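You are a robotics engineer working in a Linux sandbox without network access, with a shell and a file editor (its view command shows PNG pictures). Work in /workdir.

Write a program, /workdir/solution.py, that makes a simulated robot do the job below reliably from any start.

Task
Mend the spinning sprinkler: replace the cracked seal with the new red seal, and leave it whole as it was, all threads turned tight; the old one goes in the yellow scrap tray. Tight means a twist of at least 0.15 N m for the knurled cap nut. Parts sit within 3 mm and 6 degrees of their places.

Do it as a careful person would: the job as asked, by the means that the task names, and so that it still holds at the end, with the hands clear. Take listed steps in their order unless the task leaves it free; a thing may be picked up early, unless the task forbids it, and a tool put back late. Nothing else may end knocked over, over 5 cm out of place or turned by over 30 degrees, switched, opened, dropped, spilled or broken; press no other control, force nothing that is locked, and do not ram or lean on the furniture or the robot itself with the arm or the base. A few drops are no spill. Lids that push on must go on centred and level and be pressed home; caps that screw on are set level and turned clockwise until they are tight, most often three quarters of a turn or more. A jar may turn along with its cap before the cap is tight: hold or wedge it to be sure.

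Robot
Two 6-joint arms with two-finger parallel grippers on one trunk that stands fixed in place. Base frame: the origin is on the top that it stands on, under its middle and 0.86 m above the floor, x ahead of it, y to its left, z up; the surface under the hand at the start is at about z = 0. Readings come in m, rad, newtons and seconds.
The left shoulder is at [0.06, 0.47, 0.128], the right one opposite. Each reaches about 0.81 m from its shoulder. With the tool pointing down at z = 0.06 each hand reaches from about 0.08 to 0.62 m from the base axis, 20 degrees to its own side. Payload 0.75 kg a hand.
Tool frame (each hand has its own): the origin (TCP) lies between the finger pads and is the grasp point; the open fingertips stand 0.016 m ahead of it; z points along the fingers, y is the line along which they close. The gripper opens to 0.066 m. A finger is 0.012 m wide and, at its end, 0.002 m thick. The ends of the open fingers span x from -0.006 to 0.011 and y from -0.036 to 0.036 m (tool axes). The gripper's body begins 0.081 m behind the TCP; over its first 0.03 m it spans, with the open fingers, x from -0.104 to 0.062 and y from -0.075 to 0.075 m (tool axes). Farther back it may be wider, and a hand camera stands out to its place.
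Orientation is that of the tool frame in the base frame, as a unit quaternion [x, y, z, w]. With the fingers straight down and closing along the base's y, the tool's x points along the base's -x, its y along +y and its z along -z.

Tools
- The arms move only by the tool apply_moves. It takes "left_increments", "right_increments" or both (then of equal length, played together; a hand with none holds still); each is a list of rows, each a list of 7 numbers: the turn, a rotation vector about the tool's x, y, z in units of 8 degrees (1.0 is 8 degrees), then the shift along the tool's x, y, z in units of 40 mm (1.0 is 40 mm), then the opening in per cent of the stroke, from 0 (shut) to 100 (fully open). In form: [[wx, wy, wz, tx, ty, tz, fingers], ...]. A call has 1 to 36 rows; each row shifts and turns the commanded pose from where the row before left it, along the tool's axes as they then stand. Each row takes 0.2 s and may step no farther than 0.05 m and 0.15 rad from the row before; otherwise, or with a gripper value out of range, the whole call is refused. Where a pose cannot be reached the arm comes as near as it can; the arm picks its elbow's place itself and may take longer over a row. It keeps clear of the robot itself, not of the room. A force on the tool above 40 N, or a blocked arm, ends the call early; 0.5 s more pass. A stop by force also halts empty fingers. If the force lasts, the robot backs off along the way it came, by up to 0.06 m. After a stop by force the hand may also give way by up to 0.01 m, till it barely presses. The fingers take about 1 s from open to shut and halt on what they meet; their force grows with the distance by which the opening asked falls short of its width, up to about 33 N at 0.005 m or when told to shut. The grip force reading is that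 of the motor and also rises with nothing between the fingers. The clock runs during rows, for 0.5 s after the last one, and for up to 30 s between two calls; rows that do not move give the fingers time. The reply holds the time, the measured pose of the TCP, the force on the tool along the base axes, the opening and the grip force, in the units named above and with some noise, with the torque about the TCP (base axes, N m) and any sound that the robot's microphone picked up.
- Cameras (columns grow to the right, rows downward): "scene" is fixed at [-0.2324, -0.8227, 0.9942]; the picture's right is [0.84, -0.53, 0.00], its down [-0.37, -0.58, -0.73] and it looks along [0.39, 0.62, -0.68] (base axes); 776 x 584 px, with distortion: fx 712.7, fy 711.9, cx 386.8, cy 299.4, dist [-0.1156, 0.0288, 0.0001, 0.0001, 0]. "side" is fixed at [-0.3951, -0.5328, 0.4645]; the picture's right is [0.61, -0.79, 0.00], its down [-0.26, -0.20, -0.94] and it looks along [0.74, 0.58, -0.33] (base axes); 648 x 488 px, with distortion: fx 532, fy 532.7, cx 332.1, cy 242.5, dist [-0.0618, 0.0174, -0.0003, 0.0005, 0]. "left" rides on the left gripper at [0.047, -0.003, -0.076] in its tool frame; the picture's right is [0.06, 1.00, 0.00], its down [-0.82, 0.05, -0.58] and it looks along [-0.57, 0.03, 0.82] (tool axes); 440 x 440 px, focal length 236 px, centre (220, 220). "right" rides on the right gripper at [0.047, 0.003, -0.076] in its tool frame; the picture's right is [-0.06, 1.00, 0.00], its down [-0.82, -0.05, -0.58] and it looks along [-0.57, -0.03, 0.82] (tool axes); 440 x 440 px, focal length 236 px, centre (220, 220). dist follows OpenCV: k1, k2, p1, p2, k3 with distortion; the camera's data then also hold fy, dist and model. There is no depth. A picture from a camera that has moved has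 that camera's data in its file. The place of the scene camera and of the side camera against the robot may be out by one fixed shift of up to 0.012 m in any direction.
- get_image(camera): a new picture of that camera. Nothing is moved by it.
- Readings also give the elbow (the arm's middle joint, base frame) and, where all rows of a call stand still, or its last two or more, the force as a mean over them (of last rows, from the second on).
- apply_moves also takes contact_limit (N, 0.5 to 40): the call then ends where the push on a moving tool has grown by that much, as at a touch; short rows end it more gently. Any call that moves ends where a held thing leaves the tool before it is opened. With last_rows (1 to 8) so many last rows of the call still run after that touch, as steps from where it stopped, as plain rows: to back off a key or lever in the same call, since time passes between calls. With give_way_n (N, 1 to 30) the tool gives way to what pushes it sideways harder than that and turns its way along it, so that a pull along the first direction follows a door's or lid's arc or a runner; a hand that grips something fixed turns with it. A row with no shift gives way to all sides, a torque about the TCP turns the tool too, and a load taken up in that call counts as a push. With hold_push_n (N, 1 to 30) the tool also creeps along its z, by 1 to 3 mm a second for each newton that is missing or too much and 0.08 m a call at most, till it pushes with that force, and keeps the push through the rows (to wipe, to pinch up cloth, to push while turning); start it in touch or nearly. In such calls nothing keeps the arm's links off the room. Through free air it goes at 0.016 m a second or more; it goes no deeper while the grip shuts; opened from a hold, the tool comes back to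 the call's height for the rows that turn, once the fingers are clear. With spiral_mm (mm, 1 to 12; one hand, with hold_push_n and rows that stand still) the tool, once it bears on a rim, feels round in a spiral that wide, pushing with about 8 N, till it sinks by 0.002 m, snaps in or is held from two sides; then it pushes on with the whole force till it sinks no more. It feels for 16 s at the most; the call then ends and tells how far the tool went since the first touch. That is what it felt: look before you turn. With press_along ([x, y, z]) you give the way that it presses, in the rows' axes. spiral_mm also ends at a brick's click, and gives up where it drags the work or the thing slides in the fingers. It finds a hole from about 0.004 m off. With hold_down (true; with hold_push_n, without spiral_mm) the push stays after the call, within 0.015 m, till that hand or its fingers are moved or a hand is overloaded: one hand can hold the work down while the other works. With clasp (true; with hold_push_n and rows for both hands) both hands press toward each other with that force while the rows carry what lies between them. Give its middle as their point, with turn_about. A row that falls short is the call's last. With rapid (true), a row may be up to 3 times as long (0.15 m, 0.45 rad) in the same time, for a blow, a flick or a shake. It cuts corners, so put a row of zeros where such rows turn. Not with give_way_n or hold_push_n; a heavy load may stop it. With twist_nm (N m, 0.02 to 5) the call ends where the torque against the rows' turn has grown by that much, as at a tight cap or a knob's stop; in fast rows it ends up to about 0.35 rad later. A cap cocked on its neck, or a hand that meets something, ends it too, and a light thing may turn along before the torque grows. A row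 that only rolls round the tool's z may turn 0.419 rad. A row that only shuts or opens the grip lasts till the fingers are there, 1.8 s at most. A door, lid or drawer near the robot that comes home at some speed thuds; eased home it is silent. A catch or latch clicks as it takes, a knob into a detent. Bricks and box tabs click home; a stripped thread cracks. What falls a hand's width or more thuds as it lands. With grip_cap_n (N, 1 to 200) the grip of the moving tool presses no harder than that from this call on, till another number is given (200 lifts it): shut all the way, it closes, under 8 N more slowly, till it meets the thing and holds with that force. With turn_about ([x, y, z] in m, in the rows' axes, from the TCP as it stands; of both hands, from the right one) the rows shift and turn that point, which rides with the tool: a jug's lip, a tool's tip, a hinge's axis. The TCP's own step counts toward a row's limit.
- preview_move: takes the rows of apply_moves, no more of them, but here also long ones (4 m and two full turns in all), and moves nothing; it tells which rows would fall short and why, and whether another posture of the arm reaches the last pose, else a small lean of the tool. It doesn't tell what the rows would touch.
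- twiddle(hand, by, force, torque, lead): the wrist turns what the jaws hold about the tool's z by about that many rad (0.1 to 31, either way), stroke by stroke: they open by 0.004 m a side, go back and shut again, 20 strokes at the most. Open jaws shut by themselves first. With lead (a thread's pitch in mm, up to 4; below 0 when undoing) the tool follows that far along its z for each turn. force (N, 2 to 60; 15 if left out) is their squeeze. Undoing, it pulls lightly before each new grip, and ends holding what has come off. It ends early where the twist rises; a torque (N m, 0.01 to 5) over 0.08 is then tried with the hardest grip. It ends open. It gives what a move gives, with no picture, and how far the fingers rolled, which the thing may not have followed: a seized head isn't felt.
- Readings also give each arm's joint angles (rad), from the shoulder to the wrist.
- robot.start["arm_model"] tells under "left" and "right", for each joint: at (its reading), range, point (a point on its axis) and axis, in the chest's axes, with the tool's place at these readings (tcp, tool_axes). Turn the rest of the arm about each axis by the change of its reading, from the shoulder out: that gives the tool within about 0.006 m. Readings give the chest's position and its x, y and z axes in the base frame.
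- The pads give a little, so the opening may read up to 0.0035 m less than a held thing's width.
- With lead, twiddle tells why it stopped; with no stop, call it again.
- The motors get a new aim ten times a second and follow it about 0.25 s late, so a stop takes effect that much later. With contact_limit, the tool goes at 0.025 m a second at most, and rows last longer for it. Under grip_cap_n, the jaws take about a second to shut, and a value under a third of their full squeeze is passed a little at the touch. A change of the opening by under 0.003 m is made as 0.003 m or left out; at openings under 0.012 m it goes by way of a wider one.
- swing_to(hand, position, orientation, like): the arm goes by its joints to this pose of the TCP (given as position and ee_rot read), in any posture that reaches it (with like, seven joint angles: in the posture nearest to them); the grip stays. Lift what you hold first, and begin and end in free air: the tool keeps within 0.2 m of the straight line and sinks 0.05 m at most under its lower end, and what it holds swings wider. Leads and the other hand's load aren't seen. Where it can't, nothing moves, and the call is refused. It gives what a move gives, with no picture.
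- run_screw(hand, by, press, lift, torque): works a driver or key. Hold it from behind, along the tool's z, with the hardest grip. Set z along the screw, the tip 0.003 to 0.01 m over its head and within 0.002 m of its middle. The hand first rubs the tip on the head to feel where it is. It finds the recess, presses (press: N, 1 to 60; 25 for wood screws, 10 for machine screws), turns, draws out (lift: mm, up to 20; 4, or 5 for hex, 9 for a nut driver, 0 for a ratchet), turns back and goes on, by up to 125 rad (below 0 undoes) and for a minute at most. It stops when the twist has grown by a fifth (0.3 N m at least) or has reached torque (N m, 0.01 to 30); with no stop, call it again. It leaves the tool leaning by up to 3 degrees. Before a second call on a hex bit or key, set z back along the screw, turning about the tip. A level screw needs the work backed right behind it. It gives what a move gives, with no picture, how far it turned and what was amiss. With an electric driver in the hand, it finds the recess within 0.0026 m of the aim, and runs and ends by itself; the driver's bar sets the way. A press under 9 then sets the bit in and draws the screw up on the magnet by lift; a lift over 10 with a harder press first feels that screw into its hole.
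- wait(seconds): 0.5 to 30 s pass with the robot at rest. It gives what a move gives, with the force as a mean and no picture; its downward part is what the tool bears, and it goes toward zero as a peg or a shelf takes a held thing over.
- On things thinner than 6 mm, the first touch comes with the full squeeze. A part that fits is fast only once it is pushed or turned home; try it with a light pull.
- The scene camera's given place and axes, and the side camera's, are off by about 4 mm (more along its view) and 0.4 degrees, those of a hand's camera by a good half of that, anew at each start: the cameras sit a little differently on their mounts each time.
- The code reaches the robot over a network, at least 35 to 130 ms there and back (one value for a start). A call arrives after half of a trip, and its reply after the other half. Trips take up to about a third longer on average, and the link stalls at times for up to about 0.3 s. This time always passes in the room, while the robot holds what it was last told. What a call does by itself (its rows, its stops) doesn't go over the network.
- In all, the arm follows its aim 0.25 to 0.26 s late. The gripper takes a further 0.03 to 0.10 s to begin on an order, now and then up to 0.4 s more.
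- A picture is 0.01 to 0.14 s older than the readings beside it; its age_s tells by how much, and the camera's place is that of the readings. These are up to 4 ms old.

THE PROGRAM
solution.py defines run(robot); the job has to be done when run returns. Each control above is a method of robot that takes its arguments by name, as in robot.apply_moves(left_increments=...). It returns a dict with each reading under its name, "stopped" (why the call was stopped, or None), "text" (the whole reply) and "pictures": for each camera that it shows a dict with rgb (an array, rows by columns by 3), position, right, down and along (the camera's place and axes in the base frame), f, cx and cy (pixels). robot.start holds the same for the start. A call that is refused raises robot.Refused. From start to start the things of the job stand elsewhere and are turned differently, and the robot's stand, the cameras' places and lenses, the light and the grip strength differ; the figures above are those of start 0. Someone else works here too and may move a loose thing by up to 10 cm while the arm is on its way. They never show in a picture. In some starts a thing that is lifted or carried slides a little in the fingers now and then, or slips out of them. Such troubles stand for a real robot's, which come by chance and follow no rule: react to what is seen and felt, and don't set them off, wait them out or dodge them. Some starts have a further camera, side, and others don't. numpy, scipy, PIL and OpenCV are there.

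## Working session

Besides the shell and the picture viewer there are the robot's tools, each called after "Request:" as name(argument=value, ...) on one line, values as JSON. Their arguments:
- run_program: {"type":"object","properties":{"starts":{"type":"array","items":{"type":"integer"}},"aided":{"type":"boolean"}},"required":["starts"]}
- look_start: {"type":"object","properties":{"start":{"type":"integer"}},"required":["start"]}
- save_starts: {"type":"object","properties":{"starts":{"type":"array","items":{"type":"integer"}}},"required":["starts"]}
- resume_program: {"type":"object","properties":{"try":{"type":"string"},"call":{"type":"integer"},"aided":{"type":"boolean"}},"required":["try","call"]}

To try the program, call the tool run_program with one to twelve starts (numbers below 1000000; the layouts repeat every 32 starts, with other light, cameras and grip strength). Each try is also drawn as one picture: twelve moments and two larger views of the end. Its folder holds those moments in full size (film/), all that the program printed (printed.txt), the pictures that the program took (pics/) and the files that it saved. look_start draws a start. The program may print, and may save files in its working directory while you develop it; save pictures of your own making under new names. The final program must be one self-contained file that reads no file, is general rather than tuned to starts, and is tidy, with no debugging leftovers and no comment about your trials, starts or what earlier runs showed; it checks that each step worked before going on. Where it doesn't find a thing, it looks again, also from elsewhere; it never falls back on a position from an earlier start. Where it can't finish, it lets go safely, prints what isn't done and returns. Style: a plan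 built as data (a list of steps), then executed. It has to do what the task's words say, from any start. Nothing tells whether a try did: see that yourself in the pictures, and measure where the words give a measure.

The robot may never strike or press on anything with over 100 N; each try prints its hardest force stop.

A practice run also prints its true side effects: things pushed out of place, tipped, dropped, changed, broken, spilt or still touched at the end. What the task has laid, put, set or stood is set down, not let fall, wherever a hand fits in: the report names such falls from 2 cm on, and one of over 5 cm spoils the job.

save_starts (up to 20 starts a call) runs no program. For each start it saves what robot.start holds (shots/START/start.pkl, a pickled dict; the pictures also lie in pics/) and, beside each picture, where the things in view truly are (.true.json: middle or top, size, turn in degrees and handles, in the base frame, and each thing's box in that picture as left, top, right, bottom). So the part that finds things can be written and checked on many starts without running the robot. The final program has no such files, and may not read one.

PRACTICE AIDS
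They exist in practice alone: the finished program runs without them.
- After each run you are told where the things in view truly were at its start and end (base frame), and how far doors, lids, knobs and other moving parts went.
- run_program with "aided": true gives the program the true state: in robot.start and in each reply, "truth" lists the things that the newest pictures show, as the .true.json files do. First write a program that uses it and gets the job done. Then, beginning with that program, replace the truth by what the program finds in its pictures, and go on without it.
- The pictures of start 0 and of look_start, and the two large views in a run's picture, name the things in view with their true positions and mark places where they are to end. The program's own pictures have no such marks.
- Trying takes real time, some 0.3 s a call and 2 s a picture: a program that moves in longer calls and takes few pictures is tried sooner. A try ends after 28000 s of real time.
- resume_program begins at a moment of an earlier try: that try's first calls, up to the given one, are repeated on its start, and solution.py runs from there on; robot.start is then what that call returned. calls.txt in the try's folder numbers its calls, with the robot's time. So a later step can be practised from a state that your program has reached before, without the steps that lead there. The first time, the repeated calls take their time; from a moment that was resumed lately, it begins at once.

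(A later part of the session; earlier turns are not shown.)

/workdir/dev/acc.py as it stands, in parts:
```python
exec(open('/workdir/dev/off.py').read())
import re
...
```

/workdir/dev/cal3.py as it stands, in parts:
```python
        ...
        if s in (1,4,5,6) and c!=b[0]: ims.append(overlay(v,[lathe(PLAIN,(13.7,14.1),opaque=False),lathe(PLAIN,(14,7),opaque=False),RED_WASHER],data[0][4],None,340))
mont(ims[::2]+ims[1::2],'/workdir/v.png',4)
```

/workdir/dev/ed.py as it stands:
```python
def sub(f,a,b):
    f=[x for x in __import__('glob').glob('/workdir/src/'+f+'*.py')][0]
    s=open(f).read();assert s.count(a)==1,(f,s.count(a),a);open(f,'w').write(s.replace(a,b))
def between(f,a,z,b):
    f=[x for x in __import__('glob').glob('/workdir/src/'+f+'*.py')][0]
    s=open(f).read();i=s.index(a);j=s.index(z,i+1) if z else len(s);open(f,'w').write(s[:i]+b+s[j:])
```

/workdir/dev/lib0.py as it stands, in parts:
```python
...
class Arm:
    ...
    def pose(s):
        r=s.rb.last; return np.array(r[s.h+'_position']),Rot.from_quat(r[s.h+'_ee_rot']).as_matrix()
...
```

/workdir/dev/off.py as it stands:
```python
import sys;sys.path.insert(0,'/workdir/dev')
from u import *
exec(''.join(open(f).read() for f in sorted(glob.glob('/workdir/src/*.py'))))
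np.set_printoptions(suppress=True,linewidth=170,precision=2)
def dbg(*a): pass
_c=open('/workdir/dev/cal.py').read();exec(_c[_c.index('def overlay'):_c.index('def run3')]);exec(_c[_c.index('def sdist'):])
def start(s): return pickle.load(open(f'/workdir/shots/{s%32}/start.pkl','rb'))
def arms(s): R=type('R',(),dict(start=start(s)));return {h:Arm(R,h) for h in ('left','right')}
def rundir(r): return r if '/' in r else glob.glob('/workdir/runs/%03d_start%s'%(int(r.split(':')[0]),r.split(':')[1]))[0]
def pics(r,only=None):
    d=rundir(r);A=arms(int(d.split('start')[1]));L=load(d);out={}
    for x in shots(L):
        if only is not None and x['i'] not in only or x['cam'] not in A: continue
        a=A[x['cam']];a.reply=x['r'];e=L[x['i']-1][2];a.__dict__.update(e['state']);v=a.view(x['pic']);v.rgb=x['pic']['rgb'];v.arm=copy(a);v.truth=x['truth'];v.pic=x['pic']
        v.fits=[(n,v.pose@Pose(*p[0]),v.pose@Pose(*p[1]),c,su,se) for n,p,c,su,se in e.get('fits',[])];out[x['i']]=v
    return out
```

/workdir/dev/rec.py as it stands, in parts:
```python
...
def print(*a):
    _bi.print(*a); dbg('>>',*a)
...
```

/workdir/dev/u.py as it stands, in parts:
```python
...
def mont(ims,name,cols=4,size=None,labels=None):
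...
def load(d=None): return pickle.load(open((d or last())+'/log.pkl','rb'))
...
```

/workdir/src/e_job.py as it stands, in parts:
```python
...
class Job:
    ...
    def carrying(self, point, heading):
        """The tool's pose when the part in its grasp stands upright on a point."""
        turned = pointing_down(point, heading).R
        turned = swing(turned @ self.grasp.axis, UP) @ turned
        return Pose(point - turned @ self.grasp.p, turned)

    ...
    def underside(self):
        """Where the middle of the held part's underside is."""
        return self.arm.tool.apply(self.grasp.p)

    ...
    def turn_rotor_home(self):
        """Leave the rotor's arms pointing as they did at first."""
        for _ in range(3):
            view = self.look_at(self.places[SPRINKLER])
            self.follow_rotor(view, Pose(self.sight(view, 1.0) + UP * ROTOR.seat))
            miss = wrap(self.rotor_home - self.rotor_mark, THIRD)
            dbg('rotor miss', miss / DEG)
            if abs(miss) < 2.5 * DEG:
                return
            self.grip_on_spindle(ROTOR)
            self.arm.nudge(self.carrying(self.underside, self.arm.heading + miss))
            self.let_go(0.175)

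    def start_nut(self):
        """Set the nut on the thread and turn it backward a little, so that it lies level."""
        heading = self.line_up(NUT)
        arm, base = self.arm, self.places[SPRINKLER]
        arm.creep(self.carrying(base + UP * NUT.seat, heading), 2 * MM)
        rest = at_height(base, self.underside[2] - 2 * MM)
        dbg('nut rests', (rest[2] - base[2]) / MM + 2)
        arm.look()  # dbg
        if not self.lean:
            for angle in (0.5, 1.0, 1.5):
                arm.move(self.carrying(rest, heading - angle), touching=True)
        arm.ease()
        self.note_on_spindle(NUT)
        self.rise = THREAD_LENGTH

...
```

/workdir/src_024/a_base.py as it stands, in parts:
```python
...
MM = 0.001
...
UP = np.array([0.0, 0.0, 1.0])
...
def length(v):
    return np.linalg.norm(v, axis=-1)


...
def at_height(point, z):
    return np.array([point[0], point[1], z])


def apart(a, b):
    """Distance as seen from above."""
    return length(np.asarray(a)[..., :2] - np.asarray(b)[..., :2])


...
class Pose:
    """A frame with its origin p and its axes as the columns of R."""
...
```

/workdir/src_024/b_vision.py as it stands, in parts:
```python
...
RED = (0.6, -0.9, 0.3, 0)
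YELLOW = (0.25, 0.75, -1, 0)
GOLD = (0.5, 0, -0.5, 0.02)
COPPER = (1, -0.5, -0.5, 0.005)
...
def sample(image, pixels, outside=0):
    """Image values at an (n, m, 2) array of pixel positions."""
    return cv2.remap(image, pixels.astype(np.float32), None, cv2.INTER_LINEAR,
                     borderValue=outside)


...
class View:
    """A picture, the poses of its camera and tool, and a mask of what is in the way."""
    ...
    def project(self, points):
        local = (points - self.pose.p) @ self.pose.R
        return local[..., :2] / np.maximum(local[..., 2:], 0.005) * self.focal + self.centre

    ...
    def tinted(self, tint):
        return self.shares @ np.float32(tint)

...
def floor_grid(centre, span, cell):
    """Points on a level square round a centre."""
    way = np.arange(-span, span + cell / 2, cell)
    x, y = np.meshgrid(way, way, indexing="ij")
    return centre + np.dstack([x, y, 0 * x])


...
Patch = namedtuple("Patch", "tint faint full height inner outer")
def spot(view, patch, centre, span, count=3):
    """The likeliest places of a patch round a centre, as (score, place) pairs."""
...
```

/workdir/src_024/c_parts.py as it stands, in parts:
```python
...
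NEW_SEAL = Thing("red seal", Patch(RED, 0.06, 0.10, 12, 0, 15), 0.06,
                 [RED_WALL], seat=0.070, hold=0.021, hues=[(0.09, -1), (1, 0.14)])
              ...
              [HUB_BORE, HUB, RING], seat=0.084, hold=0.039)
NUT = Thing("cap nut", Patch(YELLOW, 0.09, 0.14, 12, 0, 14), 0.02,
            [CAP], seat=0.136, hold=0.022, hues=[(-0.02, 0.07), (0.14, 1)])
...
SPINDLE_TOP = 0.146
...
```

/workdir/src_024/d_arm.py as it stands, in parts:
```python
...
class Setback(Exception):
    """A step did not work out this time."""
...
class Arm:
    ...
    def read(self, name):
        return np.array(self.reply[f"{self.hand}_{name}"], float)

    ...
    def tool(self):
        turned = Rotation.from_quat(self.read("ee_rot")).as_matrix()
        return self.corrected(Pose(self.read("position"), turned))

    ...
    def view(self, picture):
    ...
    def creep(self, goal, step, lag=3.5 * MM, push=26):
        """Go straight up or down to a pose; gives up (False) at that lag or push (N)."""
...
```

```bash
cd /workdir && cat > /tmp/e.py <<'E'
exec(open('dev/ed.py').read())
sub('e','''        arm.creep(self.carrying(base + UP * NUT.seat, heading), 2 * MM)
        rest =''','''        for _ in range(3):
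            arm.creep(self.carrying(base + UP * NUT.seat, heading), 2 * MM)
            if self.underside[2] < base[2] + SPINDLE_TOP + 2 * MM:
                break
        else:
            raise Setback("the cap nut does not come down on its thread")
        rest =''')
E
python3 /tmp/e.py; cat > /tmp/t.py <<'E'
exec(open('/workdir/dev/off.py').read())
P=pics('25:19',[369,474,476])
ims=[]
for i,v in P.items():
    t=v.tinted(YELLOW)
    print(i,[(k['name'],k.get('middle') or k.get('top')) for k in v.truth if 'nut' in k['name']] if isinstance(v.truth,list) else v.truth)
    ims.append(np.vstack([v.rgb,np.uint8(np.clip((t-0.0)/0.3,0,1)*255)[...,None].repeat(3,2)]))
    print(np.percentile(t,[10,30,50,70,90]))
cv2.imwrite('/workdir/v.png',np.hstack(ims)[...,::-1])
E
python3 /tmp/t.py; grep -n "^\[47[46]\]\|^\[369\]" runs/025_start19/dbg.txt | cut -c1-150
```

```text
369 [('knurled cap nut', None)]
[0.02 0.03 0.04 0.06 0.1 ]
474 [('knurled cap nut', None)]
[-0.01  0.03  0.05  0.06  0.08]
476 [('knurled cap nut', None)]
[-0.01  0.03  0.05  0.06  0.09]
358:[369]   candidate [134.47 -64.36] [0.33 1.  ] [0.1  0.25] 0
359:[369]   candidate [ 125.72 -164.11] [0.36 1.  ] [0.09 0.22] 0
360:[369]   candidate [  31.22 -151.86] [0.37 1.  ] [0.08 0.27] 0
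361:[369]   candidate [ 53.97 -55.61] [0.19 0.73] [0.1  0.26] 0
362:[369]   candidate [  -5.53 -232.36] [0.17 0.79] [0.06 0.15] 0
363:[369]   candidate [  34.72 -102.86] [0.14 0.92] [0.09 0.27] 0
364:[369]   candidate [ 139.72 -241.11] [0.03 1.  ] [0.07 0.1 ] 0
365:[369]   candidate [  43.47 -158.86] [0.22 1.  ] [0.08 0.22] 0
366:[369] find cap nut [0.45] None None
669:[474]   candidate [ 46.86 -54.83] [0.26 1.  ] [0.11 0.24] 0
670:[474]   candidate [  29.36 -156.33] [0.33 1.  ] [0.06 0.21] 0
671:[474]   candidate [ 118.61 -165.08] [0.21 0.77] [0.09 0.25] 0
672:[474]   candidate [ -24.89 -222.83] [0.91 1.  ] [0.03 0.14] 0
673:[474] find cap nut [0.91] [ -26.95 -224.7    -2.72] [-0.04 -0.01]
674:[476]   candidate [  34.8 -154.2] [0.35 1.  ] [0.07 0.2 ] 0
675:[476]   candidate [ 38.3 -91.2] [0.07 0.67] [0.08 0.21] 0
676:[476]   candidate [  38.3 -112.2] [0.27 0.68] [0.08 0.21] 0
677:[476]   candidate [-113.95 -248.7 ] [0.27 1.  ] [0.03 0.1 ] 0
678:[476]   candidate [  36.55 -126.2 ] [0.21 0.86] [0.08 0.21] 0
679:[476]   candidate [-45.7  -92.95] [0. 1.] [0.08 0.09] 0
680:[476]   candidate [ -50.95 -306.45] [0.13 1.  ] [0.06 0.1 ] 0
681:[476]   candidate [ -31.7  -204.95] [0.33 1.  ] [0.05 0.11] 0
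682:[476] find cap nut [0.45] None None
```

View /workdir/v.png

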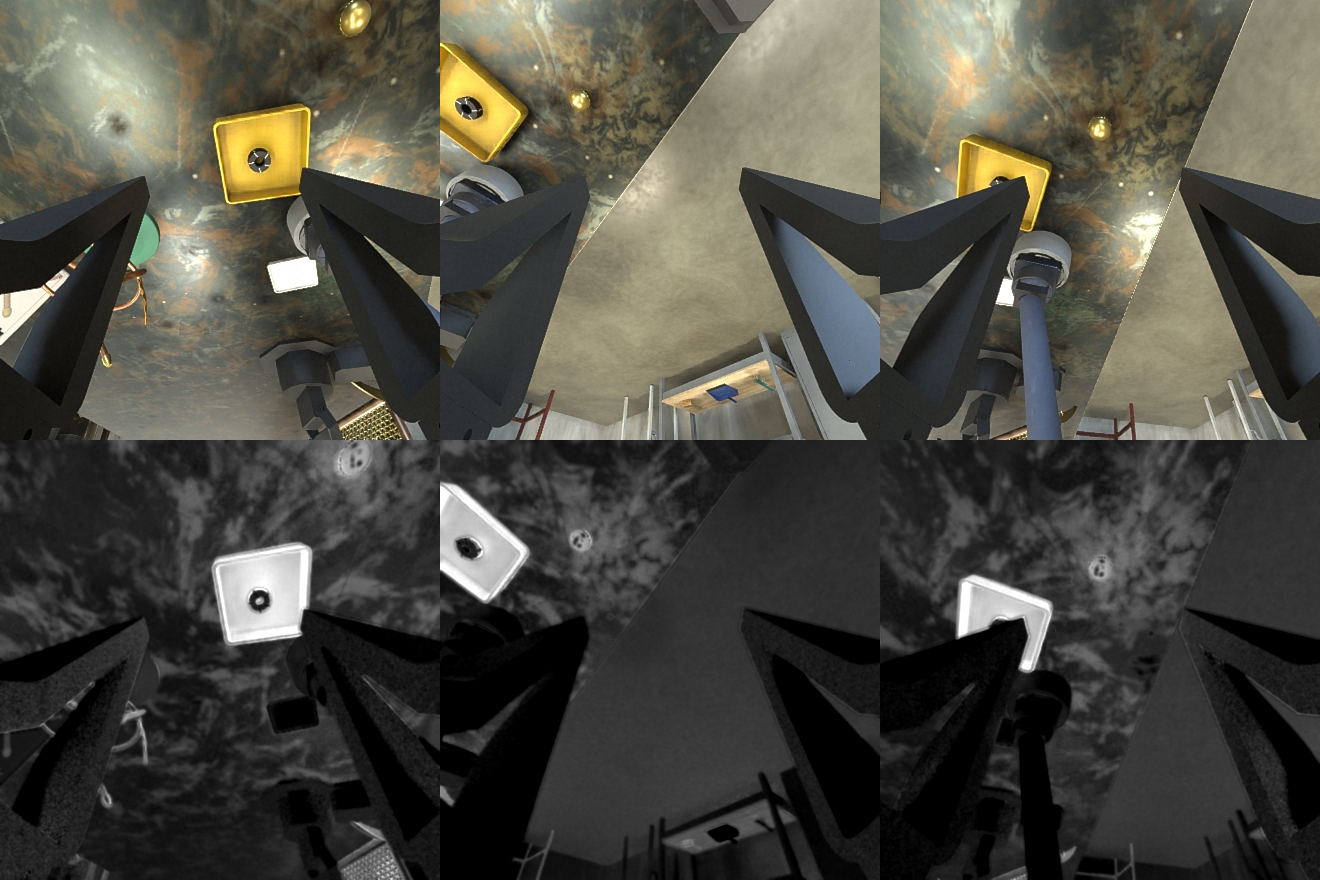

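```bash
cd /workdir && cat dev/u.py | head -40; cat > /tmp/t.py <<'E'
exec(open('/workdir/dev/off.py').read())
P=pics('25:19',[476])
print(P[476].truth)
E
python3 /tmp/t.py; ls dev; ls -d runs/* | wc -l
```

```text
import numpy as np, pickle, cv2, glob, json, os
from PIL import Image
def mont(ims,name,cols=4,size=None,labels=None):
    ims=[np.ascontiguousarray(i) for i in ims]
    if size: ims=[cv2.resize(i,size,interpolation=cv2.INTER_CUBIC if size[0]>i.shape[1] else cv2.INTER_AREA) for i in ims]
    h,w=ims[0].shape[:2]; n=(len(ims)+cols-1)//cols
    W=np.zeros((n*h,cols*w,3),np.uint8)
    for k,i in enumerate(ims):
        if i.ndim==2: i=np.dstack([i]*3)
        i=i.copy()
        if labels: cv2.putText(i,str(labels[k]),(4,14),0,0.5,(255,255,0),1)
        W[k//cols*h:k//cols*h+h,k%cols*w:k%cols*w+w]=i
    Image.fromarray(W).save(name)
def plot(series,size=(400,220),title='',xs=None):
    im=np.full((size[1],size[0],3),255,np.uint8);lo=min(np.min(s) for s in series);hi=max(np.max(s) for s in series)+1e-9
    cols=[(0,0,0),(255,0,0),(0,150,0),(0,0,255),(200,120,0),(200,0,200),(0,170,170),(120,120,120),(90,0,0)]
    for k,s in enumerate(series):
        x=np.linspace(5,size[0]-5,len(s));y=size[1]-5-(np.array(s)-lo)/(hi-lo)*(size[1]-25)
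        cv2.polylines(im,[np.stack([x,y],1).astype(np.int32)],False,cols[k%9],1,cv2.LINE_AA)
    cv2.putText(im,f'{title} [{lo:.1f},{hi:.1f}]',(4,14),0,.45,(0,0,0),1);return im
def last(n=1): return sorted(glob.glob('/workdir/runs/*'))[-n]
def load(d=None): return pickle.load(open((d or last())+'/log.pkl','rb'))
def shots(L):
    out=[];r=None
    for i,(n,k,a) in enumerate(L):
        if 'left_position' in a: r=a
        if n=='get_image': out.append(dict(i=i+1,cam=k['camera'],pic=a['pictures'][k['camera']],r=r,truth=a.get('truth')))
    return out
[{'name': 'sprinkler foot', 'centre': [0.33, -0.047, 0.073], 'size': [0.144, 0.155, 0.146], 'yaw': -65.0, 'tilt': 0, 'foot_top_z': [0.0, 0.146]}, {'name': 'red seal', 'centre': [0.325, -0.05, 0.077], 'size': [0.029, 0.028, 0.014], 'yaw': -52.0, 'tilt': 0, 'foot_top_z': [0.07, 0.084]}, {'name': 'sprinkler rotor', 'centre': [0.318, -0.051, 0.125], 'size': [0.187, 0.191, 0.083], 'yaw': -67.0, 'tilt': 0, 'foot_top_z': [0.084, 0.167]}, {'name': 'knurled cap nut', 'centre': [-0.032, -0.236, 0.013], 'size': [0.028, 0.027, 0.026], 'yaw': 179.0, 'tilt': 0, 'foot_top_z': [0.0, 0.026]}, {'name': 'cracked seal', 'centre': [0.078, -0.117, 0.011], 'size': [0.029, 0.028, 0.014], 'yaw': -167.0, 'tilt': 0, 'foot_top_z': [0.004, 0.018]}, {'name': 'yellow scrap tray', 'top': [0.074, -0.121, 0.004], 'size': [0.1, 0.1], 'yaw': -95.0}, {'name': 'yellow scrap tray', 'centre': [0.074, -0.121, 0.014], 'size': [0.11, 0.11, 0.028], 'yaw': -95.0, 'tilt': 0, 'foot_top_z': [0.0, 0.028]}]
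acc.py
ba.py
ba0.pkl
cal.py
cal1.py
cal2.py
cal3.py
col.py
d.sh
dl.npy
e.py
ed.py
fake.py
fing.py
inject.py
kin.py
lay.py
lead.py
lib0.py
lin.py
off.py
rec.py
show.py
torque.py
tr.py
u.py
98
```

```bash
cd /workdir && cat > dev/mkspot.py <<'E'
exec(open('/workdir/dev/off.py').read())
D=[]
for d in sorted(glob.glob('/workdir/runs/*')):
    if int(d.split('/')[-1][:3])<10 or not os.path.exists(d+'/log.pkl'): continue
    try: P=pics(d)
    except Exception as e: print(d,e);continue
    for name in ('knurled cap nut','red seal'):
        got=[]
        for i,v in P.items():
            t=[k for k in v.truth or [] if k['name']==name]
            if not t or t[0]['centre'][2]>0.018: continue
            c=np.array(t[0]['centre']);px=v.project(c)
            if (px<20).any() or (px>420).any() or v.hidden[int(px[1])-12:int(px[1])+12,int(px[0])-12:int(px[0])+12].any() or length(c-v.pose.p)>0.5: continue
            got.append(dict(name=name,d=d,i=i,pic=v.pic,pose=(v.pose.p,v.pose.R),tool=(v.tool.p,v.tool.R),hidden=v.hidden,c=c,floor=v.arm.floor,tilt=t[0]['tilt']))
        D+=got[::max(1,len(got)//6)][:8]
print(len(D));pickle.dump(D,open('/tmp/spot.pkl','wb'))
E
time python3 dev/mkspot.py 2>&1 | tail -8
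```

```text
/workdir/runs/010_start0 'state'
968
real	0m54.494s
user	0m51.119s
sys	0m3.205s
```

```bash
cd /workdir && cat > dev/evspot.py <<'E'
exec(open('/workdir/dev/off.py').read())
D=pickle.load(open('/tmp/spot.pkl','rb'))
def ev(name,patches):
    R=[[] for p in patches]
    for x in D:
        if x['name']!=name: continue
        v=View(x['pic'],Pose(*x['pose']),Pose(*x['tool']));v.hidden=x['hidden']
        for r,p in zip(R,patches):
            c=spot(v,p,at_height(x['c'],x['floor']),0.15,12)
            k=[j for j,(s,pl) in enumerate(c) if apart(pl,x['c'])<0.025]
            r.append((k[0],c[k[0]][0],x['d'][14:],x['i']) if k else (99,0,x['d'][14:],x['i']))
    for r,p in zip(R,patches):
        a=np.array([q[:2] for q in r]);print(p[:3],len(a),'first %.3f top4 %.3f top8 %.3f'%tuple((a[:,0]<k).mean() for k in (1,4,8)),'score pct',np.percentile(a[:,1],[2,5,10,50]))
    return R
if __name__=='__main__':
  R=ev('knurled cap nut',[NUT.patch]+[Patch((0.25,0.75,-1,b),lo+b*m,hi+b*m,12,0,14) for b,m,lo,hi in [(0,0,.09,.2),(.01,10,.07,.16),(.02,10,.07,.18),(.02,9,.05,.2),(.03,10,.05,.2),(.015,10,.04,.2)]])
  for r in R: print([(q[2],q[3]) for q in r if q[0]>=8])
  R=ev('red seal',[NEW_SEAL.patch,Patch(RED,.06,.14,12,0,15),Patch(RED,.04,.14,12,0,15)])
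  for r in R: print([(q[2],q[3]) for q in r if q[0]>=8])
E
time python3 dev/evspot.py
```

```text
((0.25, 0.75, -1, 0), 0.09, 0.14) 448 first 0.855 top4 0.962 top8 0.982 score pct [0.28 0.37 0.43 0.64]
((0.25, 0.75, -1, 0), 0.09, 0.2) 448 first 0.757 top4 0.969 top8 0.980 score pct [0.24 0.3  0.36 0.5 ]
((0.25, 0.75, -1, 0.01), 0.17, 0.26) 448 first 0.908 top4 0.978 top8 0.991 score pct [0.31 0.43 0.48 0.73]
((0.25, 0.75, -1, 0.02), 0.27, 0.38) 448 first 0.902 top4 0.971 top8 0.991 score pct [0.3  0.4  0.46 0.74]
((0.25, 0.75, -1, 0.02), 0.22999999999999998, 0.38) 448 first 0.879 top4 0.967 top8 0.987 score pct [0.27 0.35 0.41 0.67]
((0.25, 0.75, -1, 0.03), 0.35, 0.5) 448 first 0.871 top4 0.964 top8 0.984 score pct [0.26 0.33 0.43 0.69]
((0.25, 0.75, -1, 0.015), 0.19, 0.35) 448 first 0.888 top4 0.973 top8 0.984 score pct [0.3  0.34 0.41 0.62]
[('012_start1', 173), ('012_start1', 182), ('015_start1', 176), ('017_start22', 184), ('021_start1', 211), ('023_start13', 291), ('025_start19', 508), ('025_start22', 201)]
[('012_start1', 173), ('015_start1', 176), ('016_start8', 200), ('017_start22', 184), ('017_start23', 180), ('021_start1', 211), ('023_start13', 291), ('025_start22', 201), ('025_start22', 221)]
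[('012_start1', 173), ('015_start1', 176), ('018_start8', 88), ('021_start1', 211)]
[('012_start1', 173), ('012_start1', 182), ('015_start1', 176), ('021_start1', 211)]
[('012_start1', 173), ('012_start1', 182), ('015_start1', 176), ('016_start2', 295), ('018_start8', 88), ('021_start1', 211)]
[('012_start1', 173), ('012_start1', 182), ('015_start1', 176), ('015_start2', 226), ('016_start2', 295), ('021_start1', 211), ('025_start23', 621)]
[('012_start1', 173), ('012_start1', 182), ('015_start1', 176), ('017_start22', 184), ('018_start8', 88), ('021_start1', 211), ('025_start22', 201)]
((0.6, -0.9, 0.3, 0), 0.06, 0.1) 520 first 0.900 top4 0.940 top8 0.940 score pct [0.   0.   0.35 0.75]
((0.6, -0.9, 0.3, 0), 0.06, 0.14) 520 first 0.904 top4 0.935 top8 0.935 score pct [0.   0.   0.23 0.71]
((0.6, -0.9, 0.3, 0), 0.04, 0.14) 520 first 0.896 top4 0.937 top8 0.937 score pct [0.   0.   0.32 0.71]
[('011_start13', 6), ('011_start13', 8), ('012_start0', 149), ('015_start6', 6), ('016_start10', 8), ('016_start10', 144), ('016_start13', 8), ('016_start7', 8), ('017_start15', 8), ('017_start20', 133), ('017_start25', 6), ('017_start25', 113), ('017_start25', 138), ('017_start25', 155), ('017_start26', 10), ('017_start26', 114), ('018_start10', 101), ('018_start10', 153), ('018_start30', 48), ('018_start30', 62), ('018_start30', 81), ('018_start6', 6), ('018_start6', 8), ('019_start30', 54), ('019_start30', 73), ('020_start28', 92), ('020_start6', 4), ('021_start7', 4), ('022_start13', 6), ('022_start16', 126), ('023_start13', 6)]
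[('011_start13', 6), ('011_start13', 8), ('012_start0', 149), ('015_start6', 6), ('015_start7', 6), ('016_start10', 8), ('016_start10', 114), ('016_start10', 144), ('016_start13', 8), ('016_start7', 8), ('017_start15', 8), ('017_start20', 133), ('017_start24', 147), ('017_start25', 6), ('017_start25', 113), ('017_start25', 138), ('017_start25', 155), ('017_start26', 10), ('017_start26', 114), ('018_start10', 101), ('018_start10', 153), ('018_start30', 48), ('018_start30', 62), ('018_start30', 81), ('018_start6', 6), ('018_start6', 8), ('019_start30', 54), ('019_start30', 73), ('020_start28', 92), ('020_start6', 4), ('021_start7', 4), ('022_start13', 6), ('022_start16', 126), ('023_start13', 6)]
[('011_start13', 6), ('011_start13', 8), ('012_start0', 149), ('015_start6', 6), ('015_start7', 6), ('016_start10', 8), ('016_start10', 114), ('016_start13', 8), ('016_start7', 8), ('017_start15', 8), ('017_start20', 133), ('017_start24', 147), ('017_start25', 6), ('017_start25', 113), ('017_start25', 138), ('017_start25', 155), ('017_start26', 10), ('017_start26', 114), ('018_start10', 101), ('018_start10', 153), ('018_start30', 48), ('018_start30', 62), ('018_start30', 81), ('018_start6', 6), ('018_start6', 8), ('019_start30', 54), ('019_start30', 73), ('020_start28', 92), ('020_start6', 4), ('021_start7', 4), ('022_start13', 6), ('022_start16', 126), ('023_start13', 6)]
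real	1m39.158s
user	1m38.048s
sys	0m0.381s
```

```bash
cd /workdir && cat > /tmp/t.py <<'E'
exec(open('/workdir/dev/off.py').read())
D=pickle.load(open('/tmp/spot.pkl','rb'))
W=[('012_start1', 173), ('015_start1', 176), ('018_start8', 88), ('021_start1', 211)]
W2=[('012_start0', 149),('016_start10', 144),('017_start20', 133),('017_start25', 113), ('017_start25', 138),('018_start30', 48),('020_start28', 92),('022_start16', 126)]
ims=[];lab=[]
for x in D:
    k=(x['d'][14:],x['i'])
    if (k in W and 'nut' in x['name']) or (k in W2 and 'red' in x['name']):
        v=View(x['pic'],Pose(*x['pose']),Pose(*x['tool']));im=x['pic']['rgb'].copy();p=v.project(x['c']).astype(int);cv2.circle(im,tuple(map(int,p)),25,(0,255,255),1);ims.append(im);lab.append(k)
mont(ims,'v.png',4,(330,330),lab)
E
python3 /tmp/t.py
```

```text
(no output)
```

View /workdir/v.png

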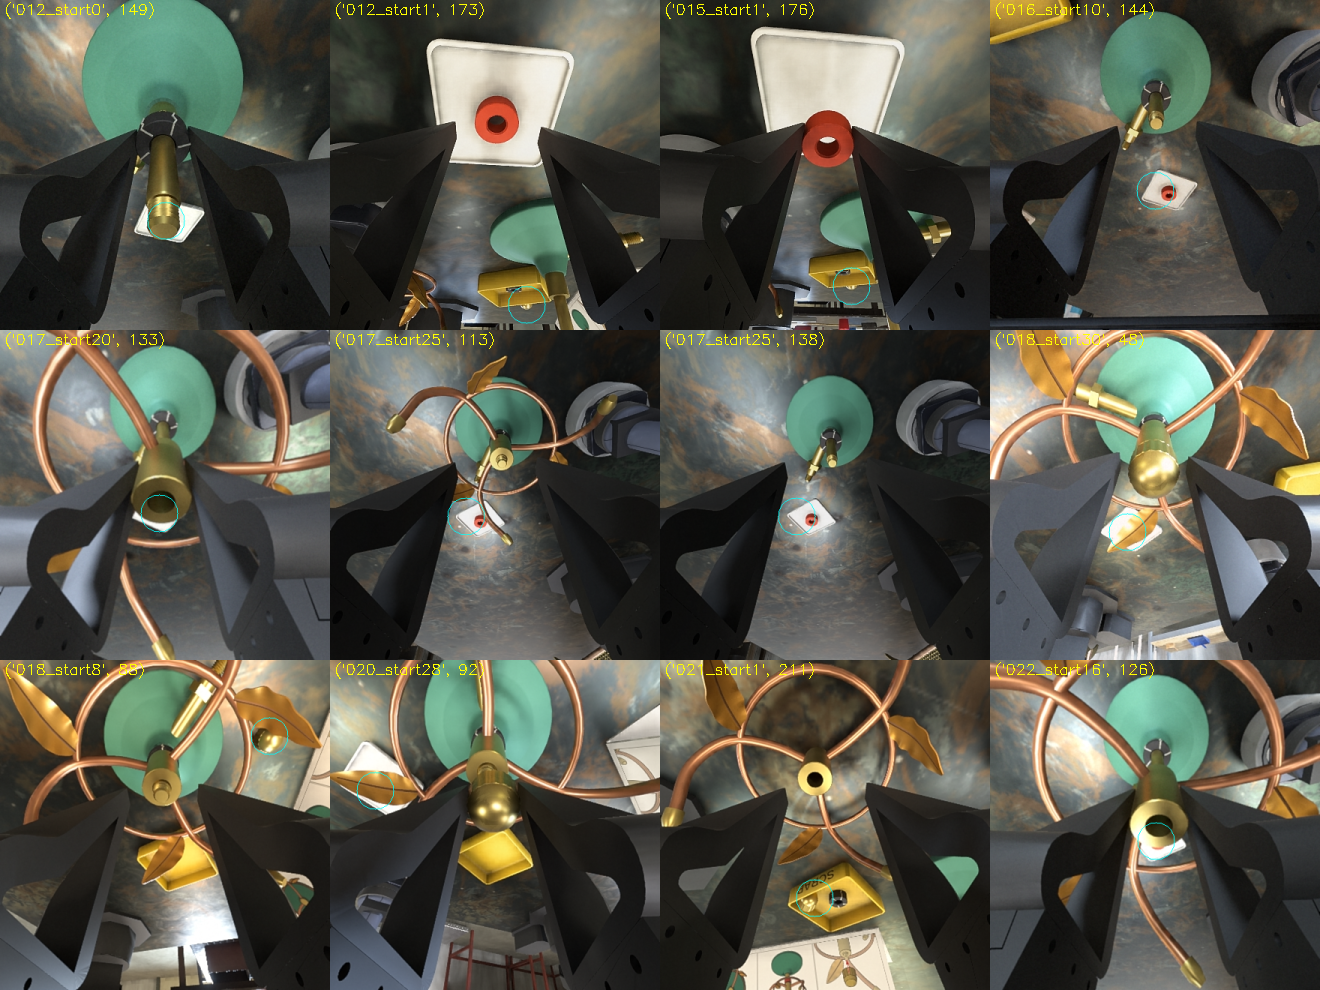

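```bash
cd /workdir && cat > /tmp/e.py <<'E'
exec(open('dev/ed.py').read())
sub('b','''GOLD = (0.5''','''BRASS = (0.25, 0.75, -1, 0.01)
GOLD = (0.5''')
sub('c','Patch(YELLOW, 0.09, 0.14, 12, 0, 14)','Patch(BRASS, 0.17, 0.26, 12, 0, 14)')
E
python3 /tmp/e.py; awk '/put the cracked/{f=1} f' runs/025_start14/dbg.txt | grep -v "creep\|free" | cut -c1-130 | head -70; python3 dev/show.py 25:14:168 880 - raw
```

```text
[144] ===== put the cracked seal in the scrap tray 230.8
[147] sight right [277.03 -15.11   3.52] [-0.28 -0.31] [0.81 0.89]
[150] sight right [275.64 -12.28   3.85] [0.06 0.28] [0.81 0.88]
[153] grip cracked seal 0.0265 32.9
[155] TRUE crasea 277 -11 159 -89 1 |
[155] held cracked seal [ 1.15 -0.03 18.72] [-0.  0.] [0.88 0.7 ]
[155] stance [0. 0.] 0.115
[157] TEXT ['heard: thud']
[158] >> put the cracked seal in the scrap tray: the right arm was stopped: injected drop cracked seal-off[ 0.26 -0.06  0.24]
[158] ===== put the cracked seal in the scrap tray 255.2
[165] TRUE crasea 258 -98 0 52 180 |
[165] sight right [277.34 -14.22   4.18] [0. 0.] [0.96 1.  ]
[165] on spindle cracked seal [-0.22 -0.14 -2.65] [0.24 0.83]
[168]   cracks 0.110310666 [ 330.2  -121.4     4.18]
[168]   candidate [276.2   -2.53] [0.55 1.  ] [-0.15  0.1 ] 0
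[168]   candidate [304.32  29.35] [0.65 1.  ] [0.01 0.19] 90
[168]   candidate [309.95  48.1 ] [0.55 1.  ] [0.04 0.16] 90
[168]   candidate [218.07  40.6 ] [0.18 0.74] [0.02 0.06] 0
[168]   candidate [263.07 -96.28] [0.22 1.  ] [0.01 0.04] 0
[168]   candidate [210.57  27.47] [0.11 0.78] [-0.01  0.04] 0
[168]   candidate [227.45  76.22] [0.24 1.  ] [0.02 0.05] 0
[168]   candidate [362.45 -10.03] [0.1 1. ] [-0.01  0.02] 0
[168] find cracked seal [0.45] None None
[171]   cracks 0.18348062 [  26.2  -244.4     4.18]
[171]   candidate [309.95  10.6 ] [0.65 1.  ] [-0.03  0.19] 89
[171]   candidate [28.7  3.1] [0.25 1.  ] [-0.01 -0.03] 0
[171]   candidate [364.33 196.23] [0.2 1. ] [0.01 0.03] 0
[171]   candidate [ 324.95 -420.65] [0.27 0.71] [-0.    0.03] 0
[171]   candidate [345.58 -86.9 ] [0.25 0.6 ] [0.02 0.04] 0
[171]   candidate [368.08 -55.02] [0.07 0.7 ] [-0.02  0.02] 0
[171]   candidate [-138.17 -139.4 ] [0.17 1.  ] [-0.01  0.03] 0
[171]   candidate [ 309.95 -467.52] [0.18 0.31] [0.01 0.05] 0
[171] find cracked seal [0.6] None None
[173]   cracks 0.13007398 [ 301.2  -377.4     4.18]
[173]   candidate [396.2  25.6] [0.65 1.  ] [0.01 0.03] 0
[173]   candidate [ 317.45 -413.15] [0.6  0.62] [-0.02  0.03] 89
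[173]   candidate [293.08  12.48] [0.15 1.  ] [-0.1   0.16] 0
[173]   candidate [ 482.45 -278.15] [0.19 0.8 ] [0.01 0.04] 0
[173]   candidate [278.08  64.98] [0.  0.6] [-0.02  0.02] 0
[173]   candidate [ 71.83 -13.77] [0.24 1.  ] [-0.    0.05] 0
[173]   candidate [ 216.2  -323.15] [0.19 0.68] [0.02 0.07] 0
[173]   candidate [ 36.2 -56.9] [0.43 0.72] [0.02 0.05] 0
[173] find cracked seal [0.65] [395.9   25.14   3.43] [ 0. -0.]
[176]   cracks 0.10795926 [365.9  -42.86  -2.6 ]
[176]   candidate [386.53  55.14] [0.59 1.  ] [0.02 0.04] 90
[176]   candidate [275.9  -17.98] [0.24 1.  ] [-0.15  0.09] 0
[176]   candidate [307.78  66.39] [0.14 0.78] [-0.02  0.02] 0
[176]   candidate [356.53  21.39] [0.31 1.  ] [0.02 0.04] 0
[176]   candidate [334.03  51.39] [0.36 1.  ] [-0.01  0.03] 0
[176]   candidate [360.28   6.39] [0.14 1.  ] [-0.    0.03] 0
[176]   candidate [260.9  -14.23] [0.06 1.  ] [-0.15  0.09] 0
[176]   candidate [345.28 -59.23] [0.15 1.  ] [0.01 0.04] 0
[176] find cracked seal [0.59] [385.25  56.37  -2.65] [ 31.2  -48.05]
[180]   candidate [ 221.09 -252.23] [0.97 1.  ] [0.09 0.21] 0
[180] find scrap tray [0.97] [ 221.18 -257.37    0.63] [-0.1   0.02]
[182]   cracks 0.14833339 [475.25  58.37   4.18]
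[182]   candidate [387.13  43.25] [0.42 1.  ] [0.02 0.04] 0
[182]   candidate [430.25  60.12] [0.07 1.  ] [0.02 0.04] 0
[182]   candidate [257.75 105.12] [0.31 0.62] [-0.    0.05] 0
[182]   candidate [505.25 -28.  ] [0.16 1.  ] [-0.01  0.03] 0
[182]   candidate [505.25 -11.13] [0.18 1.  ] [-0.01  0.03] 0
[182]   candidate [269.   150.12] [0.15 1.  ] [0.06 0.07] 0
[182]   candidate [375.88  32.  ] [0.16 0.84] [0.01 0.05] 0
[182]   candidate [525.88  13.25] [0.1 1. ] [0.02 0.04] 0
[182] find cracked seal [0.45] None None
[185]   cracks 0.2502164 [ -31.75 -304.63    4.18]
[185]   candidate [310.25  13.25] [0.75 1.  ] [-0.04  0.2 ] 89
[185]   candidate [30.88  5.75] [0.12 0.8 ] [-0.01 -0.02] 0
[185]   candidate [362.75 197.  ] [0.15 1.  ] [0.01 0.02] 0
[185]   candidate [347.75 -84.25] [0.33 0.75] [0.01 0.04] 0
```

View /workdir/v.png

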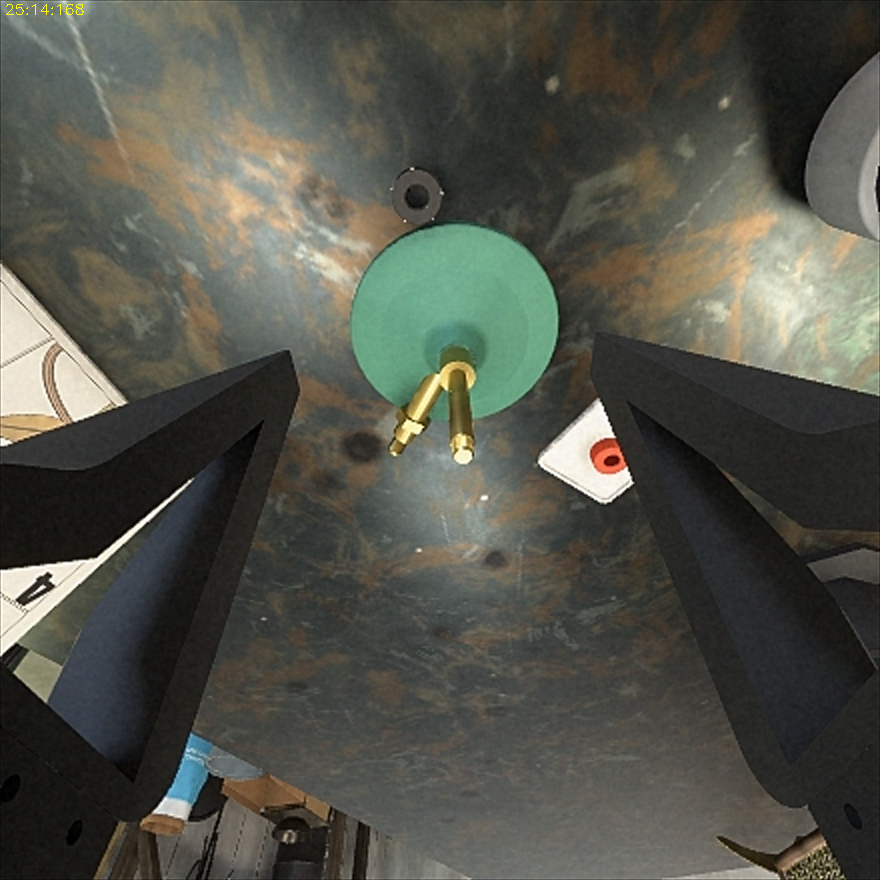

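```bash
cd /workdir && cat > dev/flip.py <<'E'
exec(open('/workdir/dev/off.py').read())
def ringscore(view, centre, span):
    def moments(inner, outer):
        kernel = np.float32((radius >= inner) & (radius <= outer))
        return [cv2.filter2D(image ** power, -1, kernel / kernel.sum()) for power in (1, 2)]
    grid = floor_grid(centre, span + 0.015, MM)
    pixels = view.project(grid + UP * 0.015)
    image, radius = sample(view.root, pixels), length(floor_grid(np.zeros(3), 19, 1))
    face, bore, around = moments(8, 12), moments(0, 4.5), moments(15.5, 18)
    even, hole, edge = (np.sqrt(np.abs(sq - 2 * mean * face[0] + face[0] ** 2).sum(2)) for mean, sq in (face, bore, around))
    dark = (face[0] - bore[0]).mean(2)
    ok = (face[0].max(2) < 10.5) & (np.ptp(face[0], axis=2) < 1.2) & (cv2.dilate(sample(view.hidden, pixels, 1), np.ones((25,25))) == 0)
    score = np.minimum(dark, edge) / (even + 0.1) * ok
    return grid, score, even, dark, edge, face[0]
if __name__=='__main__':
  for d in sorted(glob.glob('/workdir/runs/*'))[::-1]:
    if int(d.split('/')[-1][:3])<16 or not os.path.exists(d+'/log.pkl'): continue
    P=pics(d);neg=[]
    ks=list(P);full='025_start14' in d
    for n,i in enumerate(ks):
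        v=P[i];t=[k for k in v.truth or [] if k['name']=='cracked seal']
        fl=t and t[0]['tilt']>150
        if not fl and n%12!=3: continue
        c=at_height(v.tool.p,v.arm.floor)
        g,s,ev,da,ed,m=ringscore(v,c,0.25)
        if fl:
            near=apart(g,t[0]['centre'])<0.025
            if near.any():
                k=np.unravel_index((s*near).argmax(),s.shape)
                if s[k]*near[k]>0: print('  POS',d[14:],i,int(length(t[0]['centre']-v.pose.p)*1000),np.array([s[k],ev[k],da[k],ed[k]]),m[k],'neg %.2f'%(s*~near).max())
            s=s*~near
        neg.append((round(float(s.max()),2),i))
    print(d[14:],sorted(neg)[-2:])
E
timeout 500 python3 dev/flip.py | head -120
```

```text
025_start24 [(1.27, 170), (1.29, 10)]
025_start23 [(2.25, 685), (2.65, 329)]
025_start22 [(1.59, 109), (1.66, 443)]
025_start19 [(1.91, 413), (2.01, 759)]
  POS 025_start14 165 324 [11.99  0.17  3.44  3.25] [9.07 8.87 8.54] neg 0.97
  POS 025_start14 168 316 [9.79 0.23 3.19 3.37] [9.1  8.9  8.56] neg 1.20
  POS 025_start14 171 438 [9.37 0.3  5.1  3.78] [9.67 9.52 9.18] neg 1.63
  POS 025_start14 173 401 [11.28  0.25  4.5   4.  ] [9.08 8.89 8.56] neg 1.24
  POS 025_start14 176 359 [16.1   0.15  5.32  4.08] [9.81 9.59 9.34] neg 1.10
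  POS 025_start14 180 387 [12.26  0.24  4.64  4.13] [8.7  8.52 8.2 ] neg 1.21
  POS 025_start14 185 436 [7.49 0.35 4.73 3.37] [9.44 9.24 8.91] neg 1.58
  POS 025_start14 187 405 [11.19  0.25  4.67  3.93] [9.06 8.87 8.56] neg 1.28
  POS 025_start14 189 478 [1.21 1.43 1.84 5.17] [8.24 8.05 7.74] neg 1.60
  POS 025_start14 192 354 [9.09 0.18 2.54 5.28] [9.51 9.3  8.95] neg 1.61
  POS 025_start14 194 326 [12.52  0.18  3.91  3.51] [9.16 8.94 8.63] neg 1.07
  POS 025_start14 197 437 [8.35 0.33 4.9  3.61] [9.41 9.24 8.93] neg 1.52
  POS 025_start14 199 402 [10.9   0.27  4.51  4.  ] [8.78 8.6  8.28] neg 1.31
  POS 025_start14 201 480 [1.01 2.12 2.23 2.27] [7.41 7.41 7.13] neg 1.58
  POS 025_start14 204 352 [7.83 0.24 2.62 5.33] [9.5  9.28 8.93] neg 1.36
  POS 025_start14 208 341 [15.7   0.18  5.4   4.37] [8.31 8.07 7.74] neg 0.86
  POS 025_start14 213 437 [8.48 0.32 5.09 3.52] [9.64 9.47 9.14] neg 1.82
  POS 025_start14 215 402 [12.76  0.23  4.63  4.2 ] [8.84 8.65 8.33] neg 1.26
  POS 025_start14 217 480 [2.69 1.05 3.1  5.42] [8.83 8.67 8.36] neg 1.79
  POS 025_start14 220 353 [5.43 0.31 2.22 5.22] [9.43 9.21 8.83] neg 1.57
  POS 025_start14 224 343 [15.25  0.2   5.62  4.56] [8.67 8.43 8.08] neg 1.00
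  POS 025_start14 238 437 [8.66 0.34 5.51 3.83] [10.3  10.09  9.73] neg 1.45
  POS 025_start14 240 383 [11.49  0.23  5.29  3.79] [8.72 8.57 8.25] neg 1.54
  POS 025_start14 243 435 [7.83 0.36 5.07 3.59] [9.25 9.06 8.74] neg 1.53
  POS 025_start14 245 400 [11.88  0.25  4.74  4.13] [8.93 8.74 8.43] neg 1.29
  POS 025_start14 247 483 [0.92 2.12 2.05 2.06] [6.95 6.96 6.73] neg 1.78
  POS 025_start14 250 353 [8.45 0.19 2.45 5.33] [9.8  9.59 9.25] neg 1.56
  POS 025_start14 254 341 [18.06  0.15  5.4   4.57] [8.5  8.26 7.91] neg 0.92
  POS 025_start14 270 435 [7.93 0.37 4.99 3.73] [9.7  9.55 9.22] neg 1.64
  POS 025_start14 272 403 [11.92  0.22  4.94  3.87] [9.27 9.07 8.76] neg 1.35
  POS 025_start14 274 479 [2.88 1.01 3.2  5.15] [8.78 8.62 8.35] neg 1.75
  POS 025_start14 277 354 [7.01 0.23 2.3  5.65] [10.06  9.84  9.48] neg 1.87
  POS 025_start14 281 340 [17.5   0.17  5.28  4.66] [8.68 8.43 8.1 ] neg 0.89
  POS 025_start14 288 360 [10.92  0.28  5.27  4.17] [10.2   9.97  9.7 ] neg 1.07
  POS 025_start14 298 412 [2.94 1.12 4.34 3.58] [10.43 10.24  9.98] neg 1.32
  POS 025_start14 302 409 [0.27 1.87 0.53 3.33] [10.28 10.27  9.14] neg 0.93
  POS 025_start14 319 410 [3.67 1.   4.65 4.03] [10.45 10.29 10.03] neg 1.40
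  POS 025_start14 323 410 [0.26 0.45 0.14 2.1 ] [10.38 10.48 10.06] neg 0.99
  POS 025_start14 331 435 [9.33 0.31 5.13 3.79] [9.32 9.13 8.8 ] neg 1.47
  POS 025_start14 333 404 [10.82  0.28  5.49  4.06] [9.07 8.85 8.53] neg 1.36
  POS 025_start14 346 391 [12.01  0.24  4.94  4.12] [8.96 8.76 8.43] neg 1.47
  POS 025_start14 390 392 [10.79  0.29  4.75  4.24] [9.35 9.21 8.85] neg 1.41
  POS 025_start14 414 392 [10.77  0.27  4.53  4.01] [9.04 8.89 8.54] neg 1.46
025_start14 [(1.82, 213), (1.87, 277)]
025_start10 [(1.42, 415), (1.6, 185)]
024_start18 [(2.48, 363), (3.25, 440)]
024_start12 [(1.63, 10), (3.15, 340)]
023_start18 [(1.65, 230), (1.97, 342)]
023_start13 [(1.23, 274), (1.53, 10)]
023_start12 [(1.26, 89), (1.69, 10)]
022_start9 [(1.55, 182), (1.78, 10)]
022_start18 [(1.47, 200), (1.88, 477)]
022_start16 [(1.75, 423), (2.33, 346)]
022_start13 [(1.5, 10), (1.55, 163)]
022_start12 [(1.7, 393), (1.72, 191)]
022_start11 [(1.62, 418), (2.01, 354)]
021_start7 [(1.62, 173), (1.65, 218)]
021_start5 [(1.71, 10), (2.28, 170)]
021_start4 [(1.39, 485), (1.76, 127)]
021_start30 [(1.31, 263), (1.6, 166)]
021_start3 [(2.05, 10), (2.83, 159)]
021_start28 [(2.13, 752), (2.24, 676)]
021_start2 [(1.24, 163), (1.86, 404)]
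021_start1 [(2.48, 193), (2.8, 237)]
020_start6 [(1.53, 584), (1.72, 10)]
020_start28 [(2.1, 373), (2.55, 288)]
020_start27 [(1.96, 100), (2.84, 261)]
019_start8 [(1.08, 810), (1.16, 12)]
019_start31 [(1.05, 172), (1.41, 12)]
019_start30 [(1.53, 341), (1.73, 93)]
019_start29 [(1.2, 12), (1.55, 455)]
019_start28 [(1.87, 209), (1.88, 242)]
018_start8 [(0.98, 169), (1.16, 12)]
018_start6 [(1.38, 109), (1.82, 12)]
018_start31 [(1.03, 99), (1.41, 12)]
018_start30 [(1.39, 103), (1.56, 184)]
018_start29 [(1.21, 12), (1.38, 173)]
018_start28 [(1.31, 12), (1.53, 181)]
018_start27 [(1.09, 12), (1.19, 177)]
018_start21 [(1.49, 107), (1.55, 12)]
018_start10 [(1.29, 12), (1.58, 98)]
017_start26 [(1.05, 172), (2.03, 12)]
017_start25 [(1.12, 176), (1.76, 12)]
017_start24 [(1.2, 171), (1.27, 12)]
017_start23 [(1.41, 12), (2.42, 259)]
017_start22 [(1.2, 12), (1.55, 107)]
017_start21 [(1.41, 365), (1.6, 12)]
017_start20 [(1.46, 12), (1.53, 104)]
017_start19 [(1.15, 12), (1.18, 258)]
017_start18 [(1.29, 12), (2.9, 352)]
017_start17 [(1.47, 262), (1.68, 12)]
017_start16 [(1.35, 12), (1.86, 319)]
017_start15 [(1.91, 356), (2.03, 12)]
016_start9 [(1.43, 268), (1.66, 12)]
016_start8 [(1.2, 12), (1.61, 369)]
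016_start7 [(1.56, 406), (1.91, 164)]
016_start5 [(1.41, 12), (1.89, 159)]
016_start2 [(1.47, 12), (1.65, 408)]
016_start14 [(1.23, 12), (1.68, 173)]
016_start13 [(1.38, 162), (1.76, 12)]
016_start12 [(1.51, 397), (1.61, 12)]
016_start11 [(1.5, 327), (1.61, 12)]
016_start10 [(1.41, 237), (1.82, 202)]
```

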